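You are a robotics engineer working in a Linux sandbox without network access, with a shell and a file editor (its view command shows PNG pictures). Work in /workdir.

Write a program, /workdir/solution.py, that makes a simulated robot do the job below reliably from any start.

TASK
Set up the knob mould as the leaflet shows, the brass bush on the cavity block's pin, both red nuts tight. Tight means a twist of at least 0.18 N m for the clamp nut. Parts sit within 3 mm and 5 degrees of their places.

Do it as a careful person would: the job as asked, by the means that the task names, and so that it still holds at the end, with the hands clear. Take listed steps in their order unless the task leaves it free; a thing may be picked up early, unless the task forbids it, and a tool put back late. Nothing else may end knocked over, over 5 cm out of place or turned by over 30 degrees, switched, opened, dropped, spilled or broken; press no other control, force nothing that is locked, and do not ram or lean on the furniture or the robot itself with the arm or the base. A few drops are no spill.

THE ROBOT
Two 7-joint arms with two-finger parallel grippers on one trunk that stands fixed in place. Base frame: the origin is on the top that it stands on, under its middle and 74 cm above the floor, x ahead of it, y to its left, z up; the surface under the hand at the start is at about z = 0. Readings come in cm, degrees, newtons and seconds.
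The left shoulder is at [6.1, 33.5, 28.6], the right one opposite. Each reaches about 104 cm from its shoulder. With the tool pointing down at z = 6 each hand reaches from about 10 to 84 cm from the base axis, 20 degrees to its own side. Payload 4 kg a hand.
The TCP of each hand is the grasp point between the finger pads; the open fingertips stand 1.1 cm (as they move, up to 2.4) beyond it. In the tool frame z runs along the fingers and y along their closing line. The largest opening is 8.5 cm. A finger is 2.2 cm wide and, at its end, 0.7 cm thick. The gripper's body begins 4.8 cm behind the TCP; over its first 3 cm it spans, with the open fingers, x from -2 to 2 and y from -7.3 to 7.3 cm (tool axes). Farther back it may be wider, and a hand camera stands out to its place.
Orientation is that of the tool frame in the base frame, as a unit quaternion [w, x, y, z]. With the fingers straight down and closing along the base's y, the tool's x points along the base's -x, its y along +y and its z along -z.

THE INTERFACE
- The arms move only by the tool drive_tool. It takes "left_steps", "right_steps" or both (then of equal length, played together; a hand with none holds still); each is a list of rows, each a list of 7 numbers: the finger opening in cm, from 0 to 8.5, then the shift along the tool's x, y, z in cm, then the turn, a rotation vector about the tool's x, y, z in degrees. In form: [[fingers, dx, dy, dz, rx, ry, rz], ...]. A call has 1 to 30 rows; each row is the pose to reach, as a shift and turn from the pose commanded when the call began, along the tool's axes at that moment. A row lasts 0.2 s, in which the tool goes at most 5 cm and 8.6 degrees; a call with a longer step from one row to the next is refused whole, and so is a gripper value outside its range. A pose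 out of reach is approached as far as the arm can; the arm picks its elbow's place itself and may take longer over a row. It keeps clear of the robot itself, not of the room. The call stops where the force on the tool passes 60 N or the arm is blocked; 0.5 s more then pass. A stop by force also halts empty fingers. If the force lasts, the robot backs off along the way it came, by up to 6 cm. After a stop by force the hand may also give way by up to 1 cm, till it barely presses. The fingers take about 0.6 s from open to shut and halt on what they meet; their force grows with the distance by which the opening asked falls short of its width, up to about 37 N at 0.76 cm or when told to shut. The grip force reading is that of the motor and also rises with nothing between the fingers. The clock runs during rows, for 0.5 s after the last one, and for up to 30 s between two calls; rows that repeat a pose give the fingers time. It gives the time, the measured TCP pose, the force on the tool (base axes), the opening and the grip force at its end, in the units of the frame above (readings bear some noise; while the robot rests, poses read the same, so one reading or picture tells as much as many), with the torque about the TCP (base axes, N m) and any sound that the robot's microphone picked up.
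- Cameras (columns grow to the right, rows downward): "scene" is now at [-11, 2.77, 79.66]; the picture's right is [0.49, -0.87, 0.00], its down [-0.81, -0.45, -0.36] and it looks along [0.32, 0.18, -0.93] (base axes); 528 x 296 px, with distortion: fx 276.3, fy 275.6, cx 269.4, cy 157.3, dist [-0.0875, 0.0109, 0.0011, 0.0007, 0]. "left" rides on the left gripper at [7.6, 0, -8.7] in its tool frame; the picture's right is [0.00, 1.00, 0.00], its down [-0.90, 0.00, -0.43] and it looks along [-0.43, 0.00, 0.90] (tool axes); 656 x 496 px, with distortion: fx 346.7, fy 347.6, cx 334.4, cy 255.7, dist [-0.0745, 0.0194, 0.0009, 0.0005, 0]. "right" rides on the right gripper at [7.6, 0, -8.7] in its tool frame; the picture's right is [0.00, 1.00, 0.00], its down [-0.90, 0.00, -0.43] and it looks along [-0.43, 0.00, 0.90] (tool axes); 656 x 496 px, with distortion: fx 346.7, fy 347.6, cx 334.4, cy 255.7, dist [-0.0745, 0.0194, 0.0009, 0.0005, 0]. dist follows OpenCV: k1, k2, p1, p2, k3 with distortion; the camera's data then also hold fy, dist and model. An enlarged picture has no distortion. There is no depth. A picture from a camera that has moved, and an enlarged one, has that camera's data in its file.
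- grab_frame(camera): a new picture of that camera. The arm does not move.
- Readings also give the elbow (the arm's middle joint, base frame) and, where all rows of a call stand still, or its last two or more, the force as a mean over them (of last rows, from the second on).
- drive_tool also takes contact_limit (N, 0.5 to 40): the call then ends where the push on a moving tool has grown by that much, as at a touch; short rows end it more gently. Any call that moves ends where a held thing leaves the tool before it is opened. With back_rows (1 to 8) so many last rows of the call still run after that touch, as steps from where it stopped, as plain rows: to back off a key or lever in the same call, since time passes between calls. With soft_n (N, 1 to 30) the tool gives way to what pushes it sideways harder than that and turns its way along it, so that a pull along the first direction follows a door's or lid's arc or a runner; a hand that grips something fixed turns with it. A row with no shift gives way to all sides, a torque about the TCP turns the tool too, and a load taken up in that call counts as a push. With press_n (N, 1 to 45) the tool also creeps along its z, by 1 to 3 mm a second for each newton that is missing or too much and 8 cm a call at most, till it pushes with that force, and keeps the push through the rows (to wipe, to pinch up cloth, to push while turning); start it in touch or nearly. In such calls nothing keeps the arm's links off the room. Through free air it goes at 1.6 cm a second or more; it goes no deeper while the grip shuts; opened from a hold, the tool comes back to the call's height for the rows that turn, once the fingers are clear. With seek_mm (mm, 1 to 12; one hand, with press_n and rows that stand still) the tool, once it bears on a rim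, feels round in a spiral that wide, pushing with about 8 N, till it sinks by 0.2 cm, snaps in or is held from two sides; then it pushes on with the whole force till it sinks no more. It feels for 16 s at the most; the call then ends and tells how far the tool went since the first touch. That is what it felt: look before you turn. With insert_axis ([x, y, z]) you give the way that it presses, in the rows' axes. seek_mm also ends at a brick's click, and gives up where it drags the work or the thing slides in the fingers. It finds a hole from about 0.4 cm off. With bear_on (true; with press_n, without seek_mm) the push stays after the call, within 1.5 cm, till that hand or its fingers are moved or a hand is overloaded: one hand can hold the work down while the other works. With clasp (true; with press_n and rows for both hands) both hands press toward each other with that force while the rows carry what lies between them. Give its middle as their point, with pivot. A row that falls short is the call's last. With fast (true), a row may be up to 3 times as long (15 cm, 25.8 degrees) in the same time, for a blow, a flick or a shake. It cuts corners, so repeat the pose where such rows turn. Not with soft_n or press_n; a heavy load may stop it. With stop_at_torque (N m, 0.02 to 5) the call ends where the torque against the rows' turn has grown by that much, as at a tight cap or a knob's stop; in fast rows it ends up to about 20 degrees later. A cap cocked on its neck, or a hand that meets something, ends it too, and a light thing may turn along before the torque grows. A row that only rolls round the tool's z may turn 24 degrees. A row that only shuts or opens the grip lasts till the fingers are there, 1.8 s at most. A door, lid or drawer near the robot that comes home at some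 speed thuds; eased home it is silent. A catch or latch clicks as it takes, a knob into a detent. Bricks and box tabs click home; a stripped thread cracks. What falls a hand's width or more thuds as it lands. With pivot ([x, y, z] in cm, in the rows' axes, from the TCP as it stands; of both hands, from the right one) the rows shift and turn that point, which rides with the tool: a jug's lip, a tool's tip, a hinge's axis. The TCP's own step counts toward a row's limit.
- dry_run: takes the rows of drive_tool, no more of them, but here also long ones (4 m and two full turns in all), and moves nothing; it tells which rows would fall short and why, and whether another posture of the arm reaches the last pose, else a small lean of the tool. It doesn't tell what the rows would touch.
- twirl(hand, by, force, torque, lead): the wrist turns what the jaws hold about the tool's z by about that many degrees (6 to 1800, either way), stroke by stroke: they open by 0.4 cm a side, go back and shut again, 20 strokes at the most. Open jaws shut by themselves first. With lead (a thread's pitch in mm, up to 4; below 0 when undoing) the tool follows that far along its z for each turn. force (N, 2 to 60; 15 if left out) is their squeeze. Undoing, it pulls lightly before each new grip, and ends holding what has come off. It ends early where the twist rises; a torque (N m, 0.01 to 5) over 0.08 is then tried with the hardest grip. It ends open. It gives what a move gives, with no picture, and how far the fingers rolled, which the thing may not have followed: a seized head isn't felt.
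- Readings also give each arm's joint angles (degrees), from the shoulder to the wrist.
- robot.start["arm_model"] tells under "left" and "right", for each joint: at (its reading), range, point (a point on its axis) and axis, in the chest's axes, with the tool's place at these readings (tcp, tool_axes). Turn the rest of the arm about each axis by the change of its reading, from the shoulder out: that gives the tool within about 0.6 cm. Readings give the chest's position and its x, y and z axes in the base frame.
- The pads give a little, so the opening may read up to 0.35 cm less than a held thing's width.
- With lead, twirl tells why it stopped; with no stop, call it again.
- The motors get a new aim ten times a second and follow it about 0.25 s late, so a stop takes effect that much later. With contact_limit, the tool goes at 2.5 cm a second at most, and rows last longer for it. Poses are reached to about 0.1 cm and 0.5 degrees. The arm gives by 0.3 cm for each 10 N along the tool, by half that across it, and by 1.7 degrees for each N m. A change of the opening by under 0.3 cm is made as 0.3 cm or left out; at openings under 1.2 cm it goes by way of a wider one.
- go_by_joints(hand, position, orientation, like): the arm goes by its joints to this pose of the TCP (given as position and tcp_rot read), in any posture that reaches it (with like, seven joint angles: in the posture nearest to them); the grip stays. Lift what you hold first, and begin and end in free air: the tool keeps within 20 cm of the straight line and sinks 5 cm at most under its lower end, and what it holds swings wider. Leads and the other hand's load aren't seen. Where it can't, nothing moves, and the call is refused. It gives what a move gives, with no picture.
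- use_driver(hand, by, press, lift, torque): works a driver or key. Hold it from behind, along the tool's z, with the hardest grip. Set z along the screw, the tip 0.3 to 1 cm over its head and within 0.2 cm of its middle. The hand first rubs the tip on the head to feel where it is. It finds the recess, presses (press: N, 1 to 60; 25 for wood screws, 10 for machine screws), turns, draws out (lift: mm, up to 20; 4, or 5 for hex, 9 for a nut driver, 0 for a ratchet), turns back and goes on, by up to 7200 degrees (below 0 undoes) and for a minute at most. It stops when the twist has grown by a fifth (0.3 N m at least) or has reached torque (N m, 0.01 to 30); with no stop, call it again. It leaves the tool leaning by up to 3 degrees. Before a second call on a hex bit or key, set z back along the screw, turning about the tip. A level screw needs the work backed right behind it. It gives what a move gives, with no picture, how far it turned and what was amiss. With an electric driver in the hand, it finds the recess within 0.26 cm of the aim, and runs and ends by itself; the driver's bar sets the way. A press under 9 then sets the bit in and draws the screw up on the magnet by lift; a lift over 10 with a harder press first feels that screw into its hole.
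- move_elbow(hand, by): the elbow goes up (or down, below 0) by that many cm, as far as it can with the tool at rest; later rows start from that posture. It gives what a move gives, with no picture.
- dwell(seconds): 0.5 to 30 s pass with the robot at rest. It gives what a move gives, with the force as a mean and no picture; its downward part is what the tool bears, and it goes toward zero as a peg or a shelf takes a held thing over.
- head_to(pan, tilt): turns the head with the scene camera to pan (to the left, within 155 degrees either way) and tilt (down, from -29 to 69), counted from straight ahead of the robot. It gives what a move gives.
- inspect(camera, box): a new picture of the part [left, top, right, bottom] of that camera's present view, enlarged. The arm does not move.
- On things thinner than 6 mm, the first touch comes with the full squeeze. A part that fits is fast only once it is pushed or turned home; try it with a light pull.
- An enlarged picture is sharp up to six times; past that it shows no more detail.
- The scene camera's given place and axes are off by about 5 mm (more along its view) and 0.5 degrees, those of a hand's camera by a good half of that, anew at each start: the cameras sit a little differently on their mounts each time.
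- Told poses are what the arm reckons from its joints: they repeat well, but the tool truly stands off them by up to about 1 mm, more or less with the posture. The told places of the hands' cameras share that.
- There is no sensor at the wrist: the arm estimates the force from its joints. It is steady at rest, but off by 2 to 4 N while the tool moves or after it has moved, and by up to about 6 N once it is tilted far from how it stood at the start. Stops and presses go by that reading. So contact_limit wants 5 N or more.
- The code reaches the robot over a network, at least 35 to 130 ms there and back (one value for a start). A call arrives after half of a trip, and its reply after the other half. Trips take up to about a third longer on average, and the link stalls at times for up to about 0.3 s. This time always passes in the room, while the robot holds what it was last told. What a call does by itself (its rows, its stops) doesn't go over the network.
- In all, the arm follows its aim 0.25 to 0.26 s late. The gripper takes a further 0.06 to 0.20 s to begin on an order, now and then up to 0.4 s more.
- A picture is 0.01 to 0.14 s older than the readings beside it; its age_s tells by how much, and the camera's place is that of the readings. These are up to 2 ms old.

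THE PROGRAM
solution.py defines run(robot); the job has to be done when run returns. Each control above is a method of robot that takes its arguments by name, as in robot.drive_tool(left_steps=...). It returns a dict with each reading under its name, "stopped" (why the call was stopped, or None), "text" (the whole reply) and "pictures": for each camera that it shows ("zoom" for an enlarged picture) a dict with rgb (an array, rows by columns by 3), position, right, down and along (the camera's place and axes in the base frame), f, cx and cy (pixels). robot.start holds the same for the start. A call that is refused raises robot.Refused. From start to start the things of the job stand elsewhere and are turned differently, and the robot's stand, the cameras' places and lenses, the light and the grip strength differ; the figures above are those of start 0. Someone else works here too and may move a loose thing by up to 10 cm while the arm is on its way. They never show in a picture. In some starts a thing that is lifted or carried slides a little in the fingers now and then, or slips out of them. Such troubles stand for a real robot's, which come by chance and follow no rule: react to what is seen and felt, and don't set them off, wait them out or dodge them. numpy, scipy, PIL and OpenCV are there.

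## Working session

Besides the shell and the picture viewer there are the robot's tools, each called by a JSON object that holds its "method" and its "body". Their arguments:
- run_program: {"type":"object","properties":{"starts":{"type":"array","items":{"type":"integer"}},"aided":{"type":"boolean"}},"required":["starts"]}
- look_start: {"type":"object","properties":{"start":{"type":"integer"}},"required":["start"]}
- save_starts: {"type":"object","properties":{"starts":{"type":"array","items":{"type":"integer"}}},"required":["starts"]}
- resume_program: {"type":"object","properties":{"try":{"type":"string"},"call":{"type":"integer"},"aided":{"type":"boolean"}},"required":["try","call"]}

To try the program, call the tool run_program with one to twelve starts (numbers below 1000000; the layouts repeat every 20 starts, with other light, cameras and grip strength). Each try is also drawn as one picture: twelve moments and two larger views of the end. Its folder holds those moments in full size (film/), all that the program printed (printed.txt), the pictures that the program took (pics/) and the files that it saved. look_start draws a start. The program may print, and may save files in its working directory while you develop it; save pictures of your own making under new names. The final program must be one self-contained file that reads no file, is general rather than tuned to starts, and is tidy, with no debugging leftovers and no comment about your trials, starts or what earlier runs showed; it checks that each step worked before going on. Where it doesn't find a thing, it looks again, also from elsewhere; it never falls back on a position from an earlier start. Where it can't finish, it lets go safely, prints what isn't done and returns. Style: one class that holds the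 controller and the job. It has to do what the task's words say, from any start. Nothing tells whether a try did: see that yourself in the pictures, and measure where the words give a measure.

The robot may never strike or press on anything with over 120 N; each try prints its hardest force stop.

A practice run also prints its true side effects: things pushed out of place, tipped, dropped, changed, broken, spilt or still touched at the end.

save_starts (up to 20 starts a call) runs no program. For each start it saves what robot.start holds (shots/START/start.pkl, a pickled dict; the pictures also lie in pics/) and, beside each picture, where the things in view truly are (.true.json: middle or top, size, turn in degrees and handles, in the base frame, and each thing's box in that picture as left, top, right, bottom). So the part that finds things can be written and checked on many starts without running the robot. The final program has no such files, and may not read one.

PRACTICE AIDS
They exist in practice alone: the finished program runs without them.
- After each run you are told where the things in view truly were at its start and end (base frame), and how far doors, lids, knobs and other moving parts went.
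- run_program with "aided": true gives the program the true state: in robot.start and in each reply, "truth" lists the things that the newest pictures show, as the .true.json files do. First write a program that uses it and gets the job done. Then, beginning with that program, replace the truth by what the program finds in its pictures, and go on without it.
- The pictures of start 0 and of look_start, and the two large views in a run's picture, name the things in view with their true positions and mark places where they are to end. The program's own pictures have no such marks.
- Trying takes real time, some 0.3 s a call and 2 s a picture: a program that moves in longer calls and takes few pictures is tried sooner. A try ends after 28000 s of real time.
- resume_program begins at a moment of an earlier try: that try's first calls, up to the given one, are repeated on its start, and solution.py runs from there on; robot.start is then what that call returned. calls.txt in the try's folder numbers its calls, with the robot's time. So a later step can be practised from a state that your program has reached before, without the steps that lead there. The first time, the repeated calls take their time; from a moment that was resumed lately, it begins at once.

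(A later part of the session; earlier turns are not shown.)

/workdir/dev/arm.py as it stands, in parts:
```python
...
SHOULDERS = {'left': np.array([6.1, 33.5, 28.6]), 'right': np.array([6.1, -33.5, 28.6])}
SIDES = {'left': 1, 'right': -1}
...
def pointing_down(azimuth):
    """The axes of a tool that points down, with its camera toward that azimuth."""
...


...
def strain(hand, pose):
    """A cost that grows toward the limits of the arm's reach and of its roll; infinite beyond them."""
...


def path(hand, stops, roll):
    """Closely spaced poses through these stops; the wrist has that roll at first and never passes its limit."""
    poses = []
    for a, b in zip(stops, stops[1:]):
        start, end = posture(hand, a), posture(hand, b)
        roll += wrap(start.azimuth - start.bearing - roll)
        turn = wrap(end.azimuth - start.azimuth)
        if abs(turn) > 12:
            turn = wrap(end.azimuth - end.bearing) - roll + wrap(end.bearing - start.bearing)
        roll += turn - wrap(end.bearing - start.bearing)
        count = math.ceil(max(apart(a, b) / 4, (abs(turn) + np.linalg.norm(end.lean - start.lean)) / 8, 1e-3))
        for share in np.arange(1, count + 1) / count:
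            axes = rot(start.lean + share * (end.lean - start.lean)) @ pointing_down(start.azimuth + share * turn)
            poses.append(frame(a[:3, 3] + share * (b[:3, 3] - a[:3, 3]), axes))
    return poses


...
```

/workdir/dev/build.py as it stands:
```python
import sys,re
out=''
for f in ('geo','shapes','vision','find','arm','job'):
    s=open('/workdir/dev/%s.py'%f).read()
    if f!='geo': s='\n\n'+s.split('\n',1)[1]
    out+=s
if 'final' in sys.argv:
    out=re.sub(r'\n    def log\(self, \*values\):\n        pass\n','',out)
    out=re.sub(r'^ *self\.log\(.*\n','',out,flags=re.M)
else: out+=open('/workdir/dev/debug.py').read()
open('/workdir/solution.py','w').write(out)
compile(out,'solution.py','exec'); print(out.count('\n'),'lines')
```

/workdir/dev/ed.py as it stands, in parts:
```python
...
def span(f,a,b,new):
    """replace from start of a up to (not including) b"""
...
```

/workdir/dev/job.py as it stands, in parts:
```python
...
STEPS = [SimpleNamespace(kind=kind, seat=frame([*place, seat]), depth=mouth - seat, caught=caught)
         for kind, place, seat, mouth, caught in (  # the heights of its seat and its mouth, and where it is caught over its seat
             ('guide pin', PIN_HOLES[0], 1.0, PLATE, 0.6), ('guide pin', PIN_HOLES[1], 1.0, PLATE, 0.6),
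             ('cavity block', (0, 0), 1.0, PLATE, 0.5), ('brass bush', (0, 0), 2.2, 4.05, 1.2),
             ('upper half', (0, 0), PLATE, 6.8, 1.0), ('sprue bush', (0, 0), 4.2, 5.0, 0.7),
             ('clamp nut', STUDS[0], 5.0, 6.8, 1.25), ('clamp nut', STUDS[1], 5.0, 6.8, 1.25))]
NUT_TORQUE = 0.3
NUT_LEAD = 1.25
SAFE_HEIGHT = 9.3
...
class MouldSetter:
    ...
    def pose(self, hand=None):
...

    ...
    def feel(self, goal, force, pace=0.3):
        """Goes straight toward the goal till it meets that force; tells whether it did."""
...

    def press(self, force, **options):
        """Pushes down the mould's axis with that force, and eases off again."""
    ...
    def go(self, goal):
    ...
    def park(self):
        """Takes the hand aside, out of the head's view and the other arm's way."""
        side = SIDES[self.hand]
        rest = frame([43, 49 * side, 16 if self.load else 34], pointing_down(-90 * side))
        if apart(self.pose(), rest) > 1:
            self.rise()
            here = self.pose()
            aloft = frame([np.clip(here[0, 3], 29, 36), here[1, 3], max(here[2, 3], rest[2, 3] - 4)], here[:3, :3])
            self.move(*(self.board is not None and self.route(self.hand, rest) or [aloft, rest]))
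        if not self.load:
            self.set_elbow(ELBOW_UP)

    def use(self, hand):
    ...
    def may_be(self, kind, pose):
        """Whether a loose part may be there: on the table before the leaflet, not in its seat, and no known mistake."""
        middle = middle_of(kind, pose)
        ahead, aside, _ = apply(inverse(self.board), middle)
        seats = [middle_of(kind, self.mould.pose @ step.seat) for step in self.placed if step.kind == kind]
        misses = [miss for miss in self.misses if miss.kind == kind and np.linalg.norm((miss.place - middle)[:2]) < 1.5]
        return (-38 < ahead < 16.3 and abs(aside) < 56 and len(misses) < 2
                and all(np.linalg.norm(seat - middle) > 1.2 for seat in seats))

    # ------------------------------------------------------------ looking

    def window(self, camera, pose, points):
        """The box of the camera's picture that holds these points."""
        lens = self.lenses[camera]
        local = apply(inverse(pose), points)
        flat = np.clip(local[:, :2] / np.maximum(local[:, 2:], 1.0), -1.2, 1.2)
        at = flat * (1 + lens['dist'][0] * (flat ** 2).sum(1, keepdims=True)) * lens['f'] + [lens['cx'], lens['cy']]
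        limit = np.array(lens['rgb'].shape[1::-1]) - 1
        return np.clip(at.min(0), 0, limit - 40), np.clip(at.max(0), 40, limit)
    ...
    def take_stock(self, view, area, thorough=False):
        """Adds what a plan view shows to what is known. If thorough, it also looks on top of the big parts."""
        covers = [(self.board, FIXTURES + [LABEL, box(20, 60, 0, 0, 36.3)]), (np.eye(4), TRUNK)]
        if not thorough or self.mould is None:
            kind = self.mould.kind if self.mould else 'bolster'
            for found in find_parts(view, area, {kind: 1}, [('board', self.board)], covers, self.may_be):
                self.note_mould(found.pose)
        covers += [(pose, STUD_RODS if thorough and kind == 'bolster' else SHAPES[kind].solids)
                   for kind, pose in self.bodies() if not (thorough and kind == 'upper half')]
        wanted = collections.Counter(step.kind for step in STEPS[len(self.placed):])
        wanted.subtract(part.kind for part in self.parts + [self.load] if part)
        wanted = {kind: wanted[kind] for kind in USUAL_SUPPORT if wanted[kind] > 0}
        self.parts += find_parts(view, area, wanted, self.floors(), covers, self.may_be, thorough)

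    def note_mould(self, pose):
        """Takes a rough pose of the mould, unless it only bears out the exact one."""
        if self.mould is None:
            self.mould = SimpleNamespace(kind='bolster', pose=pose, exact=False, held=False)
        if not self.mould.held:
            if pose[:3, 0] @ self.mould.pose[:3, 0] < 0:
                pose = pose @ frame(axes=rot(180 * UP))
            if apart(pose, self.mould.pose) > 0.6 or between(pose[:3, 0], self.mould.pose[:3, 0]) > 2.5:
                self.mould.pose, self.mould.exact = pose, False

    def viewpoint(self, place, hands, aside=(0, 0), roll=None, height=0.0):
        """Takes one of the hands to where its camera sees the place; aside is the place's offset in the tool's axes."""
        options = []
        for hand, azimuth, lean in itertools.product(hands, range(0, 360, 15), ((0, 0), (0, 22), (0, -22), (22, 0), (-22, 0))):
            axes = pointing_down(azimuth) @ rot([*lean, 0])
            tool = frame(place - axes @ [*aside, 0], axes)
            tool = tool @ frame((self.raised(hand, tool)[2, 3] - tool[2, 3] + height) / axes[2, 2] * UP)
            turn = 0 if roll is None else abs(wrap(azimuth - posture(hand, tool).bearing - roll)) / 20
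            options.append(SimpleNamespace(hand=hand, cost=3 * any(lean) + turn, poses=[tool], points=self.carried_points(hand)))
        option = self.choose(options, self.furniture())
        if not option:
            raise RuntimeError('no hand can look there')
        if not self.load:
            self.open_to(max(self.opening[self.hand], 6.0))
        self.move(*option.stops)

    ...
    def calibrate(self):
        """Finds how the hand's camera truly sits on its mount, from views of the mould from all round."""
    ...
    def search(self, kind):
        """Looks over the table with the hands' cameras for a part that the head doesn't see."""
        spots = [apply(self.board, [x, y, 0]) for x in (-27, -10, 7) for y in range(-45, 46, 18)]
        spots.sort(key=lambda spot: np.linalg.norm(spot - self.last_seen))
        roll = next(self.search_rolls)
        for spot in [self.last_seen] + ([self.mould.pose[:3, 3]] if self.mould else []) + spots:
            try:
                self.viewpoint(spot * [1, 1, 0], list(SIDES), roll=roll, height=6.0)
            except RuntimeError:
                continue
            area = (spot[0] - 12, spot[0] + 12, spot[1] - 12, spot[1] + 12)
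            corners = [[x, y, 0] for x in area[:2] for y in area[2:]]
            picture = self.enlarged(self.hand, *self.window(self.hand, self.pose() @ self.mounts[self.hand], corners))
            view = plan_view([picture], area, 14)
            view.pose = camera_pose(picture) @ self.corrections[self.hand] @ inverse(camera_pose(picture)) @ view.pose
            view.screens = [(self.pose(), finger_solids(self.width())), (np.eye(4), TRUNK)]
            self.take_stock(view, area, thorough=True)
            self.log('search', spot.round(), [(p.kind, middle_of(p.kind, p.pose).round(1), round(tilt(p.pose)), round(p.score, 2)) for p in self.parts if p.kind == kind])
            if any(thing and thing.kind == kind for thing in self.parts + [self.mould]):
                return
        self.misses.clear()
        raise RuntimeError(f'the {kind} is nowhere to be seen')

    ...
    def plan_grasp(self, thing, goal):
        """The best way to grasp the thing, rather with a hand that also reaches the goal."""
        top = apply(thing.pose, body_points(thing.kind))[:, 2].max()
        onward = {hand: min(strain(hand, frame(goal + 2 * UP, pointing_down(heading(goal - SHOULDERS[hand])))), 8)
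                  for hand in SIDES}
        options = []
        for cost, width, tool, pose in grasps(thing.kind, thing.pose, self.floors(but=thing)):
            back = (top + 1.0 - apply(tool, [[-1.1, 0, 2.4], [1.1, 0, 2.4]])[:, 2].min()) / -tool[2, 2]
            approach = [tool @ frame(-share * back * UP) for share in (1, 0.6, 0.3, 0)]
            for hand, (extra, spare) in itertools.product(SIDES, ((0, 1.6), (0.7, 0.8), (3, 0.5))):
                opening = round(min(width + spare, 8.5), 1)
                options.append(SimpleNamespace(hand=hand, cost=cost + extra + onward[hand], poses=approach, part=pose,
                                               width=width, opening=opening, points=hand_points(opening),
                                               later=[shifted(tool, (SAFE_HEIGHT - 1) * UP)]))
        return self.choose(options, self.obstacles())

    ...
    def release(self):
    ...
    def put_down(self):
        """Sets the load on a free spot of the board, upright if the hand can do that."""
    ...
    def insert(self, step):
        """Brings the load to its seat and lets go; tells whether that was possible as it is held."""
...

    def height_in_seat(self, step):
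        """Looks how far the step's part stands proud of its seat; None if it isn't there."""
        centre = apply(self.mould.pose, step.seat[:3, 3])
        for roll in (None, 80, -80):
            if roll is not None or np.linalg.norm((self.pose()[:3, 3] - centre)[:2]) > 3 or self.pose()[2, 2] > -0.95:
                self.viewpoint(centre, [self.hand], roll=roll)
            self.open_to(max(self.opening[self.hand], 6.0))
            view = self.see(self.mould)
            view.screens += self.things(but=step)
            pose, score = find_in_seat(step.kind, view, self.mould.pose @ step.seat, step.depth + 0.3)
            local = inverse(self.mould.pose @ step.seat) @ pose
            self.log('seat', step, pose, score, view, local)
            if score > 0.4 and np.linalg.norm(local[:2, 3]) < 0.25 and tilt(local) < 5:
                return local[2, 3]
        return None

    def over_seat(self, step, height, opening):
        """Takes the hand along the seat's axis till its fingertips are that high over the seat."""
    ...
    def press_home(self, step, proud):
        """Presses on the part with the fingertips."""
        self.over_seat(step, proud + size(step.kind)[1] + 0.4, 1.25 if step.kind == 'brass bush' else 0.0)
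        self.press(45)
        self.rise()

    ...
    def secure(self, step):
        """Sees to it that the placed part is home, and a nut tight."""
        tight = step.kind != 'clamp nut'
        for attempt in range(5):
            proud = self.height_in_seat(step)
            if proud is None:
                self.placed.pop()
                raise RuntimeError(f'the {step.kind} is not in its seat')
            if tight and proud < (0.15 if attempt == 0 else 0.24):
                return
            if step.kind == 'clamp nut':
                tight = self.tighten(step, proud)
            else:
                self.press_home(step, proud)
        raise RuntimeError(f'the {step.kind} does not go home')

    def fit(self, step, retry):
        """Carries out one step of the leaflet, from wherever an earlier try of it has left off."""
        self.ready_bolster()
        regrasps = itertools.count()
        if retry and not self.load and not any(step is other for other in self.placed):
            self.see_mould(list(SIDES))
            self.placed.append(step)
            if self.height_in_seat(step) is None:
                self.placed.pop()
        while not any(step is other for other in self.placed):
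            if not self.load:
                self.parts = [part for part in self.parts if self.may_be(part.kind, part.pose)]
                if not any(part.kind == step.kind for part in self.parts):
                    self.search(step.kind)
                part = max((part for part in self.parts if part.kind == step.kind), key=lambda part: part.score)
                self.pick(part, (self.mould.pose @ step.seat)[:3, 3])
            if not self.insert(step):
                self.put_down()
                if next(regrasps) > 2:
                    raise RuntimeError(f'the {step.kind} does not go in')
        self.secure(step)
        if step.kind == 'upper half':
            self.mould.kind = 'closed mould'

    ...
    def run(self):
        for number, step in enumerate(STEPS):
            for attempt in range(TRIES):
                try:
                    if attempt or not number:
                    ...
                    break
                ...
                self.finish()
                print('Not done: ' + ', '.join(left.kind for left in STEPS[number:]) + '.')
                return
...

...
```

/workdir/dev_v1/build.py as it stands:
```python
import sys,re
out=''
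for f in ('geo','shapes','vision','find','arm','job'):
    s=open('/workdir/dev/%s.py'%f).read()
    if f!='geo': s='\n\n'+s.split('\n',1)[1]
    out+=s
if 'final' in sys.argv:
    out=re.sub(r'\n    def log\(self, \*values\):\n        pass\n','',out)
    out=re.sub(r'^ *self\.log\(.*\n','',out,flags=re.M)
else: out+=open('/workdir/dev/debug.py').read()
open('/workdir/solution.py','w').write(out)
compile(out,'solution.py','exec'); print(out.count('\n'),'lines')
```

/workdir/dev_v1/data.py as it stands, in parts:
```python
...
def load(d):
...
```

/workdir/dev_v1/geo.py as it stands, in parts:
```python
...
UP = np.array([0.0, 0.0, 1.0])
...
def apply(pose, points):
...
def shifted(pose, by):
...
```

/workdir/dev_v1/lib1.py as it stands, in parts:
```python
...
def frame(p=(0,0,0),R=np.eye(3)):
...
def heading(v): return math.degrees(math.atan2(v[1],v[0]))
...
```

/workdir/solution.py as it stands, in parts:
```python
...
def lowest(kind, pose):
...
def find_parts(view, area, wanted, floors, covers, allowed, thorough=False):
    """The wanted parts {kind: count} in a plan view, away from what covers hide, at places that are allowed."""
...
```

```bash
cd /workdir; cat > /tmp/e2.py <<'EOF'
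import sys; sys.path.insert(0,'dev'); from ed import *
J='job.py'; A='arm.py'
sub(J,'''        self.press(45)
''','''        self.feel(shifted(self.pose(), -0.9 * UP), 8, 0.15)
        self.press(45)
''')
sub(A,'''def path(hand''','''def strain_over(hand, place):
    """The strain, 8 at most, of pointing the hand down at that place."""
    return min(strain(hand, frame(place + 2 * UP, pointing_down(heading(place - SHOULDERS[hand])))), 8)


def path(hand''')
span(J,"        onward = {hand: min(","        options = []\n","        onward = {hand: strain_over(hand, goal) for hand in SIDES}\n")
sub(J,'''    def height_in_seat(self, step):
        """Looks how far the step's part stands proud of its seat; None if it isn't there."""
        centre = apply(self.mould.pose, step.seat[:3, 3])
''','''    def is_placed(self, step):
        return any(step is other for other in self.placed)

    def height_in_seat(self, step):
        """Looks how far the step's part stands proud of its seat; if it isn't there, notes that and gives None."""
        centre = apply(self.mould.pose, step.seat[:3, 3])
        self.use(min(SIDES, key=lambda hand: strain_over(hand, centre) + 2 * (hand != self.hand)))
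        if self.calibration[self.hand] != 'exact':
            self.calibrate()
''')
sub(J,'''                return local[2, 3]
        return None
''','''                return local[2, 3]
        self.placed = [other for other in self.placed if other is not step]
        return None
''')
sub(J,'''                self.placed.pop()
                raise RuntimeError(f'the {step.kind} is not in its seat')''','''                raise RuntimeError(f'the {step.kind} is not in its seat')''')
span(J,"        if retry and not self.load and not any(","            if not self.load:\n                self.parts = [part for part in self.parts if self.may_be",
'''        if retry and not self.load and not self.is_placed(step):
            self.placed.append(step)
            self.height_in_seat(step)
        while not self.is_placed(step):
''')
sub(J,"        for number, step in enumerate(STEPS):\n","        for number, step in enumerate(ORDER):\n")
sub(J,"for left in STEPS[number:])","for left in STEPS[number:] or [step])")
sub(J,"NUT_TORQUE = 0.3\n","ORDER = STEPS + [STEPS[-2]]  # the first nut is tried again at the end, as the second may have relieved it\nNUT_TORQUE = 0.3\n")
EOF
python3 /tmp/e2.py; sed -n '/def height_in_seat/,/def over_seat/p;/def secure/,$p' dev/job.py
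```

```text
    def height_in_seat(self, step):
        """Looks how far the step's part stands proud of its seat; if it isn't there, notes that and gives None."""
        centre = apply(self.mould.pose, step.seat[:3, 3])
        self.use(min(SIDES, key=lambda hand: strain_over(hand, centre) + 2 * (hand != self.hand)))
        if self.calibration[self.hand] != 'exact':
            self.calibrate()
        for roll in (None, 80, -80):
            if roll is not None or np.linalg.norm((self.pose()[:3, 3] - centre)[:2]) > 3 or self.pose()[2, 2] > -0.95:
                self.viewpoint(centre, [self.hand], roll=roll)
            self.open_to(max(self.opening[self.hand], 6.0))
            view = self.see(self.mould)
            view.screens += self.things(but=step)
            pose, score = find_in_seat(step.kind, view, self.mould.pose @ step.seat, step.depth + 0.3)
            local = inverse(self.mould.pose @ step.seat) @ pose
            self.log('seat', step, pose, score, view, local)
            if score > 0.4 and np.linalg.norm(local[:2, 3]) < 0.25 and tilt(local) < 5:
                return local[2, 3]
        self.placed = [other for other in self.placed if other is not step]
        return None

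    def over_seat(self, step, height, opening):
    def secure(self, step):
        """Sees to it that the placed part is home, and a nut tight."""
        tight = step.kind != 'clamp nut'
        for attempt in range(5):
            proud = self.height_in_seat(step)
            if proud is None:
                raise RuntimeError(f'the {step.kind} is not in its seat')
            if tight and proud < (0.15 if attempt == 0 else 0.24):
                return
            if step.kind == 'clamp nut':
                tight = self.tighten(step, proud)
            else:
                self.press_home(step, proud)
        raise RuntimeError(f'the {step.kind} does not go home')

    def fit(self, step, retry):
        """Carries out one step of the leaflet, from wherever an earlier try of it has left off."""
        self.ready_bolster()
        regrasps = itertools.count()
        if retry and not self.load and not self.is_placed(step):
            self.placed.append(step)
            self.height_in_seat(step)
        while not self.is_placed(step):
            if not self.load:
                self.parts = [part for part in self.parts if self.may_be(part.kind, part.pose)]
                if not any(part.kind == step.kind for part in self.parts):
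                    self.search(step.kind)
                part = max((part for part in self.parts if part.kind == step.kind), key=lambda part: part.score)
                self.pick(part, (self.mould.pose @ step.seat)[:3, 3])
            if not self.insert(step):
                self.put_down()
                if next(regrasps) > 2:
                    raise RuntimeError(f'the {step.kind} does not go in')
        self.secure(step)
        if step.kind == 'upper half':
            self.mould.kind = 'closed mould'

    def finish(self):
        """Puts down what is still held and takes the hands away."""
        for action in (lambda: self.load and self.put_down(), self.park):
            try:
                action()
            except (RuntimeError, self.robot.Refused) as trouble:
                print(f'While clearing away: {trouble}.')

    def run(self):
        for number, step in enumerate(ORDER):
            for attempt in range(TRIES):
                try:
                    if attempt or not number:
                        self.survey()
                    self.fit(step, attempt > 0)
                    print(f'The {step.kind} is in place.')
                    break
                except (RuntimeError, self.robot.Refused) as trouble:
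                    print(f'Setback: {trouble}.')
            else:
                self.finish()
                print('Not done: ' + ', '.join(left.kind for left in STEPS[number:] or [step]) + '.')
                return
        self.finish()
        print('The mould is set up.')

    def log(self, *values):
        pass


def run(robot):
    MouldSetter(robot).run()
```

```bash
cd /workdir; cat > /tmp/e3.py <<'EOF'
import sys; sys.path.insert(0,'dev'); from ed import *
J='job.py'
sub(J,'''    # ------------------------------------------------------------ looking
''','''    def knows_of(self, kind):
        return any(thing and thing.kind == kind and self.may_be(kind, thing.pose) for thing in self.parts + [self.mould])

    def mould_kind(self):
        return self.mould.kind if self.mould else 'bolster'

    # ------------------------------------------------------------ looking
''')
sub(J,'''        if not thorough or self.mould is None:
            kind = self.mould.kind if self.mould else 'bolster'
            for found in find_parts(view, area, {kind: 1}, [('board', self.board)], covers, self.may_be):''',
'''        if not thorough or not self.knows_of(self.mould_kind()):
            for found in find_parts(view, area, {self.mould_kind(): 1}, [('board', self.board)], covers, self.may_be):''')
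sub(J,"            if any(thing and thing.kind == kind for thing in self.parts + [self.mould]):\n","            if self.knows_of(kind):\n")
sub(J,'''        if self.mould is None:
            self.search('bolster')
''','''        if not (self.load or self.knows_of(self.mould_kind())):
            self.search(self.mould_kind())
''')
sub(J,"                if not any(part.kind == step.kind for part in self.parts):\n","                if not self.knows_of(step.kind):\n")
sub(J,'''        for action in (lambda: self.load and self.put_down(), self.park):
''','''        for action in (lambda: self.load and self.put_down(), lambda: self.load and self.let_down(), self.park):
''')
sub(J,'''    def finish(self):''','''    def let_down(self):
        """Lowers the load where it is, till it bears on something, and lets go."""
        self.feel(shifted(self.pose(), -(lowest(self.load.kind, self.pose() @ self.load.pose) + 0.5) * UP), 10)
        self.release()

    def finish(self):''')
EOF
python3 /tmp/e3.py; python3 dev/build.py; python3 -m pyflakes solution.py 2>&1 | head
```

```text
1634 lines
python3.13: No module named pyflakes
```

{"method": "run_program", "body": {"starts": [13,1,7,9,11,12], "aided": true}}

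```text
start 13: the program ran to its end; ended at 820 s after 382 calls; force stops 0; side effects: none; picture: runs/020_start13/film.png
truly, at the start (base frame, cm): mould bolster middle [14.3, -16.6, 4.1], turned -1.0 degrees; cavity block middle [13.5, 5.5, 1.5], turned -58.0 degrees; upper mould half middle [28.7, 14.5, 2.6], turned -132.0 degrees; sprue bush middle [35.5, -25.6, 2.2], turned 46.0 degrees; clamp nut middle [28.2, -18.0, 1.9], turned -80.0 degrees; clamp nut middle [43.9, -13.2, 1.9], turned -168.0 degrees; leaflet middle [57.5, -10.4, 13.3], turned -90.0 degrees; microfibre cloth middle [30.8, -56.3, 2.0], its own corners [[29.6, -54.8, 0.1], [25.3, -63.2, 0.1], [38.0, -57.7, 0.1], [37.3, -46.0, 0.1]], 22% lying open; mould kit board middle [31.9, -11.9, 1.2], turned -90.0 degrees
truly, at the end (base frame, cm): mould bolster middle [35.9, -6.0, 4.6], turned 59.0 degrees; guide pin middle [35.6, -9.8, 4.2], turned 176.0 degrees; guide pin middle [36.2, -2.3, 4.2], turned 153.0 degrees; upper mould half middle [36.0, -6.1, 4.8], turned -121.0 degrees; sprue bush middle [36.0, -6.1, 6.4], turned 46.0 degrees; clamp nut middle [33.0, -10.8, 6.9], turned -157.0 degrees; clamp nut middle [38.8, -1.2, 6.9], turned 122.0 degrees; microfibre cloth middle [30.8, -56.3, 2.0], its own corners [[29.6, -54.8, 0.1], [25.3, -63.2, 0.1], [38.0, -57.7, 0.1], [37.3, -46.0, 0.1]], 22% lying open
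The mould is set up.
calls 382 pics 88 cpu 42

start 1: the program ran to its end; ended at 807 s after 378 calls; force stops 0; side effects: none; picture: runs/020_start1/film.png
truly, at the start (base frame, cm): mould bolster middle [20.3, 2.6, 4.3], turned -109.0 degrees; guide pin middle [29.4, -0.7, 3.2], turned 59.0 degrees; guide pin middle [30.0, 29.3, 3.2], turned 73.0 degrees; cavity block middle [30.0, -14.0, 2.7], turned -109.0 degrees; brass bush middle [20.5, -12.7, 0.8], turned -90.0 degrees; upper mould half middle [42.3, 23.5, 2.6], turned -34.0 degrees; sprue bush middle [24.5, -24.7, 2.2], turned 75.0 degrees; clamp nut middle [47.0, -8.8, 1.9], turned -169.0 degrees; clamp nut middle [41.8, 4.9, 1.9], turned 93.0 degrees; leaflet middle [62.7, 1.7, 13.3], turned -90.0 degrees; mould kit board middle [35.9, 1.0, 1.2], turned -90.0 degrees; microfibre cloth middle [35.8, -46.3, 2.0], its own corners [[34.7, -44.8, 0.1], [30.3, -53.2, 0.1], [43.1, -47.6, 0.1], [42.3, -35.9, 0.1]], 22% lying open
truly, at the end (base frame, cm): mould bolster middle [34.0, 11.2, 4.6], turned -109.0 degrees; guide pin middle [34.5, 7.4, 4.2], turned 56.0 degrees; guide pin middle [33.5, 14.9, 4.2], turned 68.0 degrees; cavity block middle [34.0, 11.2, 3.7], turned -82.0 degrees; upper mould half middle [34.0, 11.2, 4.8], turned -109.0 degrees; sprue bush middle [34.0, 11.2, 6.4], turned 71.0 degrees; clamp nut middle [35.8, 16.5, 6.9], turned 119.0 degrees; clamp nut middle [32.2, 5.9, 6.9], turned 61.0 degrees; microfibre cloth middle [35.8, -46.3, 2.0], its own corners [[34.7, -44.8, 0.1], [30.3, -53.2, 0.1], [43.1, -47.6, 0.1], [42.3, -35.9, 0.1]], 22% lying open
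The mould is set up.
calls 378 pics 90 cpu 42

start 7: the program ran to its end; ended at 773 s after 376 calls; force stops 0; side effects: none; picture: runs/020_start7/film.png
truly, at the start (base frame, cm): mould bolster middle [27.9, 8.4, 4.6], turned -56.0 degrees; cavity block middle [22.9, -5.3, 2.7], turned -36.0 degrees; upper mould half middle [35.2, 32.8, 2.6], turned -175.0 degrees; sprue bush middle [28.6, -20.8, 2.2], turned -151.0 degrees; clamp nut middle [41.0, 14.6, 1.9], turned 19.0 degrees; clamp nut middle [48.2, -0.9, 1.9], turned -17.0 degrees; leaflet middle [63.4, 7.9, 13.3], turned -90.0 degrees; mould kit board middle [35.9, 6.0, 1.2], turned -90.0 degrees; microfibre cloth middle [35.8, -41.3, 2.0], its own corners [[34.7, -39.8, 0.1], [30.3, -48.2, 0.1], [43.0, -42.7, 0.1], [42.3, -31.0, 0.1]], 22% lying open
truly, at the end (base frame, cm): mould bolster middle [29.9, 3.9, 4.6], turned -56.0 degrees; guide pin middle [26.6, 5.8, 4.2], turned -169.0 degrees; guide pin middle [33.2, 2.1, 4.2], turned 2.0 degrees; upper mould half middle [29.9, 3.9, 4.8], turned 124.0 degrees; sprue bush middle [29.9, 3.9, 6.4], turned -147.0 degrees; clamp nut middle [33.1, -0.7, 6.9], turned -27.0 degrees; clamp nut middle [26.8, 8.6, 6.9], turned -61.0 degrees; microfibre cloth middle [35.8, -41.3, 2.0], its own corners [[34.7, -39.8, 0.1], [30.3, -48.2, 0.1], [43.0, -42.7, 0.1], [42.3, -31.0, 0.1]], 22% lying open
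The mould is set up.
calls 376 pics 90 cpu 42

start 9: the program ran to its end; ended at 786 s after 376 calls; force stops 0; side effects: none; picture: runs/020_start9/film.png
truly, at the start (base frame, cm): mould bolster middle [17.0, 0.3, 4.1], turned 161.0 degrees; cavity block middle [21.3, -16.0, 2.7], turned 61.0 degrees; brass bush middle [27.2, -8.4, 2.0], turned 148.0 degrees; upper mould half middle [34.1, 20.4, 2.6], turned 88.0 degrees; sprue bush middle [35.8, -13.1, 2.2], turned 50.0 degrees; clamp nut middle [44.3, 15.3, 1.9], turned -71.0 degrees; clamp nut middle [37.0, -6.4, 1.9], turned 112.0 degrees; mould kit board middle [34.3, 3.7, 1.2], turned -91.0 degrees; leaflet middle [62.5, -8.3, 13.3], turned -92.0 degrees; microfibre cloth middle [35.8, -46.3, 2.0], its own corners [[34.6, -44.8, 0.1], [30.3, -53.2, 0.1], [43.0, -47.7, 0.1], [42.3, -36.0, 0.1]], 22% lying open
truly, at the end (base frame, cm): mould bolster middle [28.3, 1.8, 4.6], turned -169.0 degrees; guide pin middle [31.4, 4.1, 4.2], turned -19.0 degrees; guide pin middle [25.3, -0.5, 4.2], turned 40.0 degrees; upper mould half middle [28.4, 1.8, 4.8], turned 11.0 degrees; sprue bush middle [28.4, 1.8, 6.4], turned 46.0 degrees; clamp nut middle [33.8, 2.8, 6.9], turned -71.0 degrees; clamp nut middle [22.8, 0.7, 6.9], turned 80.0 degrees; microfibre cloth middle [35.8, -46.3, 2.0], its own corners [[34.6, -44.8, 0.1], [30.3, -53.2, 0.1], [43.0, -47.7, 0.1], [42.3, -36.0, 0.1]], 22% lying open
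The mould is set up.
calls 376 pics 86 cpu 40

start 11: the program ran to its end; ended at 750 s after 365 calls; force stops 0; side effects: none; picture: runs/020_start11/film.png
truly, at the start (base frame, cm): mould bolster middle [18.5, 0.3, 4.0], turned 120.0 degrees; guide pin middle [28.8, 4.2, 3.2], turned -179.0 degrees; cavity block middle [30.1, -1.9, 2.7], turned -166.0 degrees; upper mould half middle [40.6, 18.8, 2.6], turned 27.0 degrees; sprue bush middle [39.7, -19.5, 2.2], turned 9.0 degrees; clamp nut middle [35.5, -11.3, 1.9], turned 120.0 degrees; clamp nut middle [44.6, 2.5, 1.9], turned 159.0 degrees; leaflet middle [62.2, -0.2, 13.3], turned -88.0 degrees; mould kit board middle [35.9, 1.0, 1.2], turned -90.0 degrees; microfibre cloth middle [35.8, -46.3, 2.0], its own corners [[34.6, -44.8, 0.1], [30.3, -53.2, 0.1], [43.0, -47.7, 0.1], [42.3, -36.0, 0.1]], 22% lying open; printed pot middle [83.0, 1.8, 42.8], turned -46.0 degrees
truly, at the end (base frame, cm): mould bolster middle [36.0, 6.8, 4.6], turned 150.0 degrees; guide pin middle [39.8, 6.5, 4.2], turned -96.0 degrees; guide pin middle [32.2, 7.0, 4.2], turned -128.0 degrees; cavity block middle [35.9, 6.8, 3.7], turned -120.0 degrees; upper mould half middle [36.0, 6.7, 4.8], turned -30.0 degrees; sprue bush middle [36.0, 6.7, 6.4], turned 54.0 degrees; clamp nut middle [40.8, 4.0, 6.9], turned 42.0 degrees; clamp nut middle [31.1, 9.6, 6.9], turned 130.0 degrees; microfibre cloth middle [35.8, -46.3, 2.0], its own corners [[34.6, -44.8, 0.1], [30.3, -53.2, 0.1], [43.0, -47.7, 0.1], [42.3, -36.0, 0.1]], 22% lying open
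The mould is set up.
calls 365 pics 87 cpu 41

start 12: the program ran to its end; ended at 792 s after 399 calls; force stops 0; side effects: none; picture: runs/020_start12/film.png
truly, at the start (base frame, cm): mould bolster middle [18.2, -3.8, 4.1], turned -162.0 degrees; cavity block middle [24.8, -17.0, 2.7], turned 69.0 degrees; brass bush middle [19.8, -13.5, 0.8], turned 169.0 degrees; upper mould half middle [35.8, 27.8, 2.6], turned 103.0 degrees; sprue bush middle [39.5, -17.6, 2.2], turned 101.0 degrees; clamp nut middle [40.5, -8.1, 1.9], turned 78.0 degrees; clamp nut middle [44.4, 12.0, 1.9], turned 116.0 degrees; leaflet middle [62.1, 1.6, 13.3], turned -90.0 degrees; microfibre cloth middle [35.8, -46.3, 2.0], its own corners [[34.7, -44.8, 0.1], [30.3, -53.2, 0.1], [43.1, -47.6, 0.1], [42.3, -35.9, 0.1]], 22% lying open; mould kit board middle [35.9, 1.0, 1.2], turned -90.0 degrees; printed vase middle [83.0, -7.6, 45.3], turned -75.0 degrees
truly, at the end (base frame, cm): mould bolster middle [29.8, -0.9, 4.6], turned -162.0 degrees; guide pin middle [27.1, -3.5, 4.2], turned -1.0 degrees; guide pin middle [32.5, 1.8, 4.2], turned 163.0 degrees; upper mould half middle [29.8, -0.8, 4.8], turned -162.0 degrees; sprue bush middle [29.8, -0.9, 6.5], turned 98.0 degrees; clamp nut middle [24.5, -2.6, 6.9], turned 55.0 degrees; clamp nut middle [35.2, 0.9, 6.9], turned 45.0 degrees; microfibre cloth middle [35.8, -46.3, 2.0], its own corners [[34.7, -44.8, 0.1], [30.3, -53.2, 0.1], [43.1, -47.6, 0.1], [42.3, -35.9, 0.1]], 22% lying open
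Setback: the sprue bush is not where it was seen.
The mould is set up.
calls 399 pics 100 cpu 44
```

```bash
cd /workdir; python3 dev/sumr.py 020 14; tail -22 runs/020_start7/log.txt | cut -c1-230
```

```text
== 020_start1
 #23 t36 l see bolster 1.01 at [19.94 2.58 4.76] tilt 11.3 ERR [-0.36 -0.02 0.46] tilt 11
 #26 t39 l see bolster 1.04 at [20.26 2.22 4.76] tilt 11.5 ERR [-0.04 -0.38 0.46] tilt 11
 #29 t43 l see bolster 1.02 at [20.73 2.53 4.75] tilt 11.5 ERR [ 0.43 -0.07 0.45] tilt 11
 #32 t47 l see bolster 0.98 at [20.39 2.97 4.78] tilt 11.4 ERR [0.09 0.37 0.48] tilt 11
 #32 t47 l cal False [ 0.11 0.13 0.61 0.01 -0.02 0.22] 0.015
 #44 t66 r see bolster 1.06 at [20.34 2.42 4.27] tilt 11.2 ERR [ 0.04 -0.18 -0.03] tilt 11
 #47 t70 r see bolster 1.00 at [20.21 2.44 4.25] tilt 11.2 ERR [-0.09 -0.16 -0.05] tilt 11
 #50 t74 r see bolster 1.02 at [20.23 2.58 4.28] tilt 11.7 ERR [-0.07 -0.02 -0.02] tilt 11
 #53 t77 r see bolster 1.03 at [20.38 2.57 4.23] tilt 11.7 ERR [ 0.08 -0.03 -0.07] tilt 11
 #53 t77 r cal False [ 0.1 -0.1 0.01 -0.22 0. 0.03] 0.009
 #56 t82 r see bolster 1.01 at [20.34 2.48 4.26] tilt 11.3 ERR [ 0.04 -0.12 -0.04] tilt 11
 #60 t84 r see bolster 1.02 at [20.31 2.49 4.24] tilt 11.3 ERR [ 0.01 -0.11 -0.06] tilt 11
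 #65 t94 r grip bolster 7.19 11
 #103 t141 r grip guide pin 0.99 20
== 020_start11
 #22 t36 l see bolster 0.99 at [18.41 0.34 4.66] tilt 6.2 ERR [-0.09 0.04 0.66] tilt 6
 #25 t40 l see bolster 0.96 at [18.55 0.22 4.7 ] tilt 6.6 ERR [ 0.05 -0.08 0.7 ] tilt 6
 #28 t44 l see bolster 1.03 at [18.64 0.41 4.7 ] tilt 6.6 ERR [0.14 0.11 0.7 ] tilt 6
 #31 t47 l see bolster 1.02 at [18.48 0.52 4.7 ] tilt 6.2 ERR [-0.02 0.22 0.7 ] tilt 6
 #31 t47 l cal False [ 0.01 -0.18 0.59 -0.03 0.26 -0.07] 0.01
 #35 t52 l see bolster 1.02 at [18.55 0.37 4.08] tilt 6.5 ERR [0.05 0.07 0.08] tilt 6
 #39 t54 l see bolster 1.02 at [18.54 0.38 4.08] tilt 6.5 ERR [0.04 0.08 0.08] tilt 6
 #44 t64 l grip bolster 7.19 6
 #254 stopped: stopped in row 20 (right hand): it sank and bears again, or is held from two sides; the commanded pose is now the measured one
 #255 t281 r seek sprue bush -0.13 [0.0, -0.1, -3.4]
 #256 t281 r load sprue bush 0.89 d [-0. 0.04 -0.25] 0.2deg ERR [-0.04 -0.11 -0.04] tilt 2
 #260 t285 r seat sprue bush 0.90 local [-0. -0.02 0.17] 1.2deg ERR [-0.05 -0.1 0.02] tilt 2
== 020_start12
 #24 t36 l see bolster 0.96 at [18.6 -3.81 4.29] tilt 5.9 ERR [ 0.4 -0.01 0.19] tilt 6
 #27 t40 l see bolster 0.95 at [18.29 -4.15 4.28] tilt 5.9 ERR [ 0.09 -0.35 0.18] tilt 6
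 #30 t44 l see bolster 1.02 at [17.91 -3.78 4.27] tilt 5.8 ERR [-0.29 0.02 0.17] tilt 6
 #33 t48 l see bolster 0.95 at [18.39 -3.47 4.29] tilt 6.0 ERR [0.19 0.33 0.19] tilt 6
 #33 t48 l cal False [-0.29 0.07 0.22 -0.01 -0.04 -0.12] 0.011
 #37 t52 l see bolster 1.02 at [18.27 -3.81 4.13] tilt 5.9 ERR [ 0.07 -0.01 0.03] tilt 6
 #41 t53 l see bolster 0.99 at [18.31 -3.79 4.11] tilt 5.9 ERR [0.11 0.01 0.01] tilt 6
 #46 t63 l grip bolster 7.2 6
 #249 t270 l see sprue bush 0.00 at [ 39.54 -17.62 2.15] tilt 0.0 ERR [ 1.94 -5.92 -0.05] tilt 0
Setback: the sprue bush is not where it was seen.
 #268 t287 l seat sprue bush 0.18 local [-0. 0. -0.19] 0.1deg ERR [-6.73 8.03 3.96] tilt 0
 #271 t292 l seat sprue bush 0.20 local [-0. -0. -0.26] 0.0deg ERR [-6.77 8.03 3.89] tilt 0
 #275 t298 l seat sprue bush 0.20 local [-0. 0. -0.21] 0.0deg ERR [-6.75 8.02 3.94] tilt 0
 #300 t333 l seek sprue bush 0.05 [2.8, -1.9, -0.5]
== 020_start13
 #25 t46 l see bolster 1.01 at [ 14.39 -16.66 3.94] tilt 5.7 ERR [ 0.09 -0.06 -0.16] tilt 6
 #28 t50 l see bolster 0.98 at [ 14.25 -16.61 4.02] tilt 6.1 ERR [-0.05 -0.01 -0.08] tilt 6
 #31 t53 l see bolster 0.99 at [ 14.28 -16.48 3.99] tilt 5.8 ERR [-0.02 0.12 -0.11] tilt 6
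 #34 t57 l see bolster 0.93 at [ 14.44 -16.54 3.97] tilt 5.3 ERR [ 0.14 0.06 -0.13] tilt 6
 #34 t57 l cal False [-0.18 -0.08 -0.08 -0.19 0.25 0.08] 0.013
 #38 t60 l see bolster 0.98 at [ 14.37 -16.57 4.02] tilt 5.7 ERR [ 0.07 0.03 -0.08] tilt 6
 #42 t61 l see bolster 0.99 at [ 14.38 -16.57 4.03] tilt 5.7 ERR [ 0.08 0.03 -0.07] tilt 6
 #47 t72 l grip bolster 7.2 6
 #203 t244 r seat brass bush 0.75 local [-0. -0. 0.47] 0.1deg ERR [-0.07 0.01 0.42] tilt 0
 #210 stopped: stopped in row 2 (right hand): the held thing left the tool; the commanded pose is now the measured one
 #258 t302 r load sprue bush 0.87 d [ 0. -0.09 0.39] 0.5deg ERR [-0.08 0.03 0.02] tilt 0
 #267 stopped: stopped in row 20 (right hand): it sank and bears again, or is held from two sides; the commanded pose is now the measured one
 #268 t321 r seek sprue bush -0.36 [0.0, 1.8, -5.0]
 #269 t321 r load sprue bush 0.82 d [-0. 0. -0.64] 0.7deg ERR [-0.04 0.05 0.12] tilt 2
== 020_start7
 #31 t44 l cal False [-0.05 0.21 0.02 -0.11 0.01 -0.17] 0.009
 #52 t76 r cal False [-0.03 -0.36 -0.24 -0.18 0.16 -0.17] 0.016
 #139 t168 r load guide pin 0.59 d [-0. -0.02 0.39] 16.6deg ERR [-0.11 0.12 -0.44] tilt 0
 #141 t172 r in guide pin 0.56 [0.1, 0.9, 1.4] -0.5 True
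 #142 stopped: stopped in row 20 (right hand): it sank and bears again, or is held from two sides; the commanded pose is now the measured one
 #143 t179 r seek guide pin 0.0 [-1.2, 0.4, -0.6]
 #275 stopped: stopped in row 20 (left hand): it sank and bears again, or is held from two sides; the commanded pose is now the measured one
 #276 t321 l seek sprue bush -0.18 [0.6, -0.5, -4.3]
== 020_start9
 #24 t36 l see bolster 0.97 at [17.09 -0.08 4.36] tilt 5.8 ERR [ 0.09 -0.38 0.26] tilt 6
 #27 t39 l see bolster 0.86 at [16.73 0.28 4.34] tilt 6.0 ERR [-0.27 -0.02 0.24] tilt 6
 #30 t43 l see bolster 0.89 at [17.06 0.57 4.34] tilt 6.2 ERR [0.06 0.27 0.24] tilt 6
 #33 t47 l see bolster 0.92 at [17.38 0.29 4.35] tilt 5.9 ERR [ 0.38 -0.01 0.25] tilt 6
 #33 t47 l cal False [-0.17 -0.31 0.07 0.08 -0.01 0.14] 0.014
 #38 t56 l see bolster 0.98 at [17.04 0.27 4.13] tilt 5.8 ERR [ 0.04 -0.03 0.03] tilt 6
 #42 t57 l see bolster 0.98 at [17.08 0.26 4.11] tilt 5.9 ERR [ 0.08 -0.04 0.01] tilt 6
 #47 t68 l grip bolster 7.2 6
 #270 stopped: stopped in row 20 (right hand): it sank and bears again, or is held from two sides; the commanded pose is now the measured one
 #271 t317 r seek sprue bush -0.28 [1.2, 2.2, -3.2]
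  #340 t555 l see closed mould 0.99 at [29.93  3.93  4.6 ] tilt 0.0 ERR [-0.07 -0.07  0.  ] tilt 0
  #341 t555 l load clamp nut 0.47 d [ 0.    0.04 -0.03] 0.0deg ERR [-0.01 -0.04  0.03] tilt 0
  #343 t556 l load clamp nut 0.49 d [0.   0.01 0.05] 0.1deg ERR [ 0.01 -0.05 -0.  ] tilt 1
  #345 t560 l in clamp nut 0.74 [-1.2, 0.2, 2.7] -0.5 True
  #350 t564 l see closed mould 1.00 at [29.9   3.93  4.6 ] tilt 0.0 ERR [-0.   -0.07  0.  ] tilt 0
  #350 t564 l seat clamp nut 0.77 local [-0.   -0.    0.64] 0.1deg ERR [-0.06 -0.01 -0.16] tilt 0
  #355 t634 l twirl [33.12 -0.63  9.37] ['fingers rolled: 1030.0', 'strokes: 6']
  #356 t706 l twirl [33.04 -0.6   9.09] ['fingers rolled: 900.0', 'strokes: 6']
   #357 stopped: the twist at the wrist rose to the torque asked for
  #357 t744 l twirl [33.01 -0.73  9.05] ['fingers rolled: 281.0', 'strokes: 4', 'stopped: the twist at the wrist rose to the torque asked for']
  #361 t746 l see closed mould 1.04 at [29.89  3.9   4.6 ] tilt 0.0 ERR [-0.01 -0.   -0.  ] tilt 0
  #361 t746 l seat clamp nut 0.66 local [0.   0.   0.08] 0.0deg ERR [-0.08 -0.04  0.08] tilt 0
The clamp nut is in place.
  #364 t748 l see closed mould 1.05 at [29.91  3.91  4.6 ] tilt 0.0 ERR [0.01 0.01 0.  ] tilt 0
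  #364 t748 l seat clamp nut 0.71 local [-0.    0.    0.07] 0.1deg ERR [-0.02 -0.05  0.07] tilt 0
   #369 stopped: the twist at the wrist rose to the torque asked for
  #369 t765 l twirl [26.76  8.6   9.14] ['fingers rolled: 2.0', 'strokes: 2', 'stopped: the twist at the wrist rose to the torque asked for']
  #373 t768 l see closed mould 1.02 at [29.9  3.9  4.6] tilt 0.0 ERR [-0. -0. -0.] tilt 0
  #373 t768 l seat clamp nut 0.71 local [0.   0.   0.05] 0.1deg ERR [-0.03 -0.06  0.05] tilt 0
The clamp nut is in place.
The mould is set up.
calls 376 pics 90 cpu 42
```

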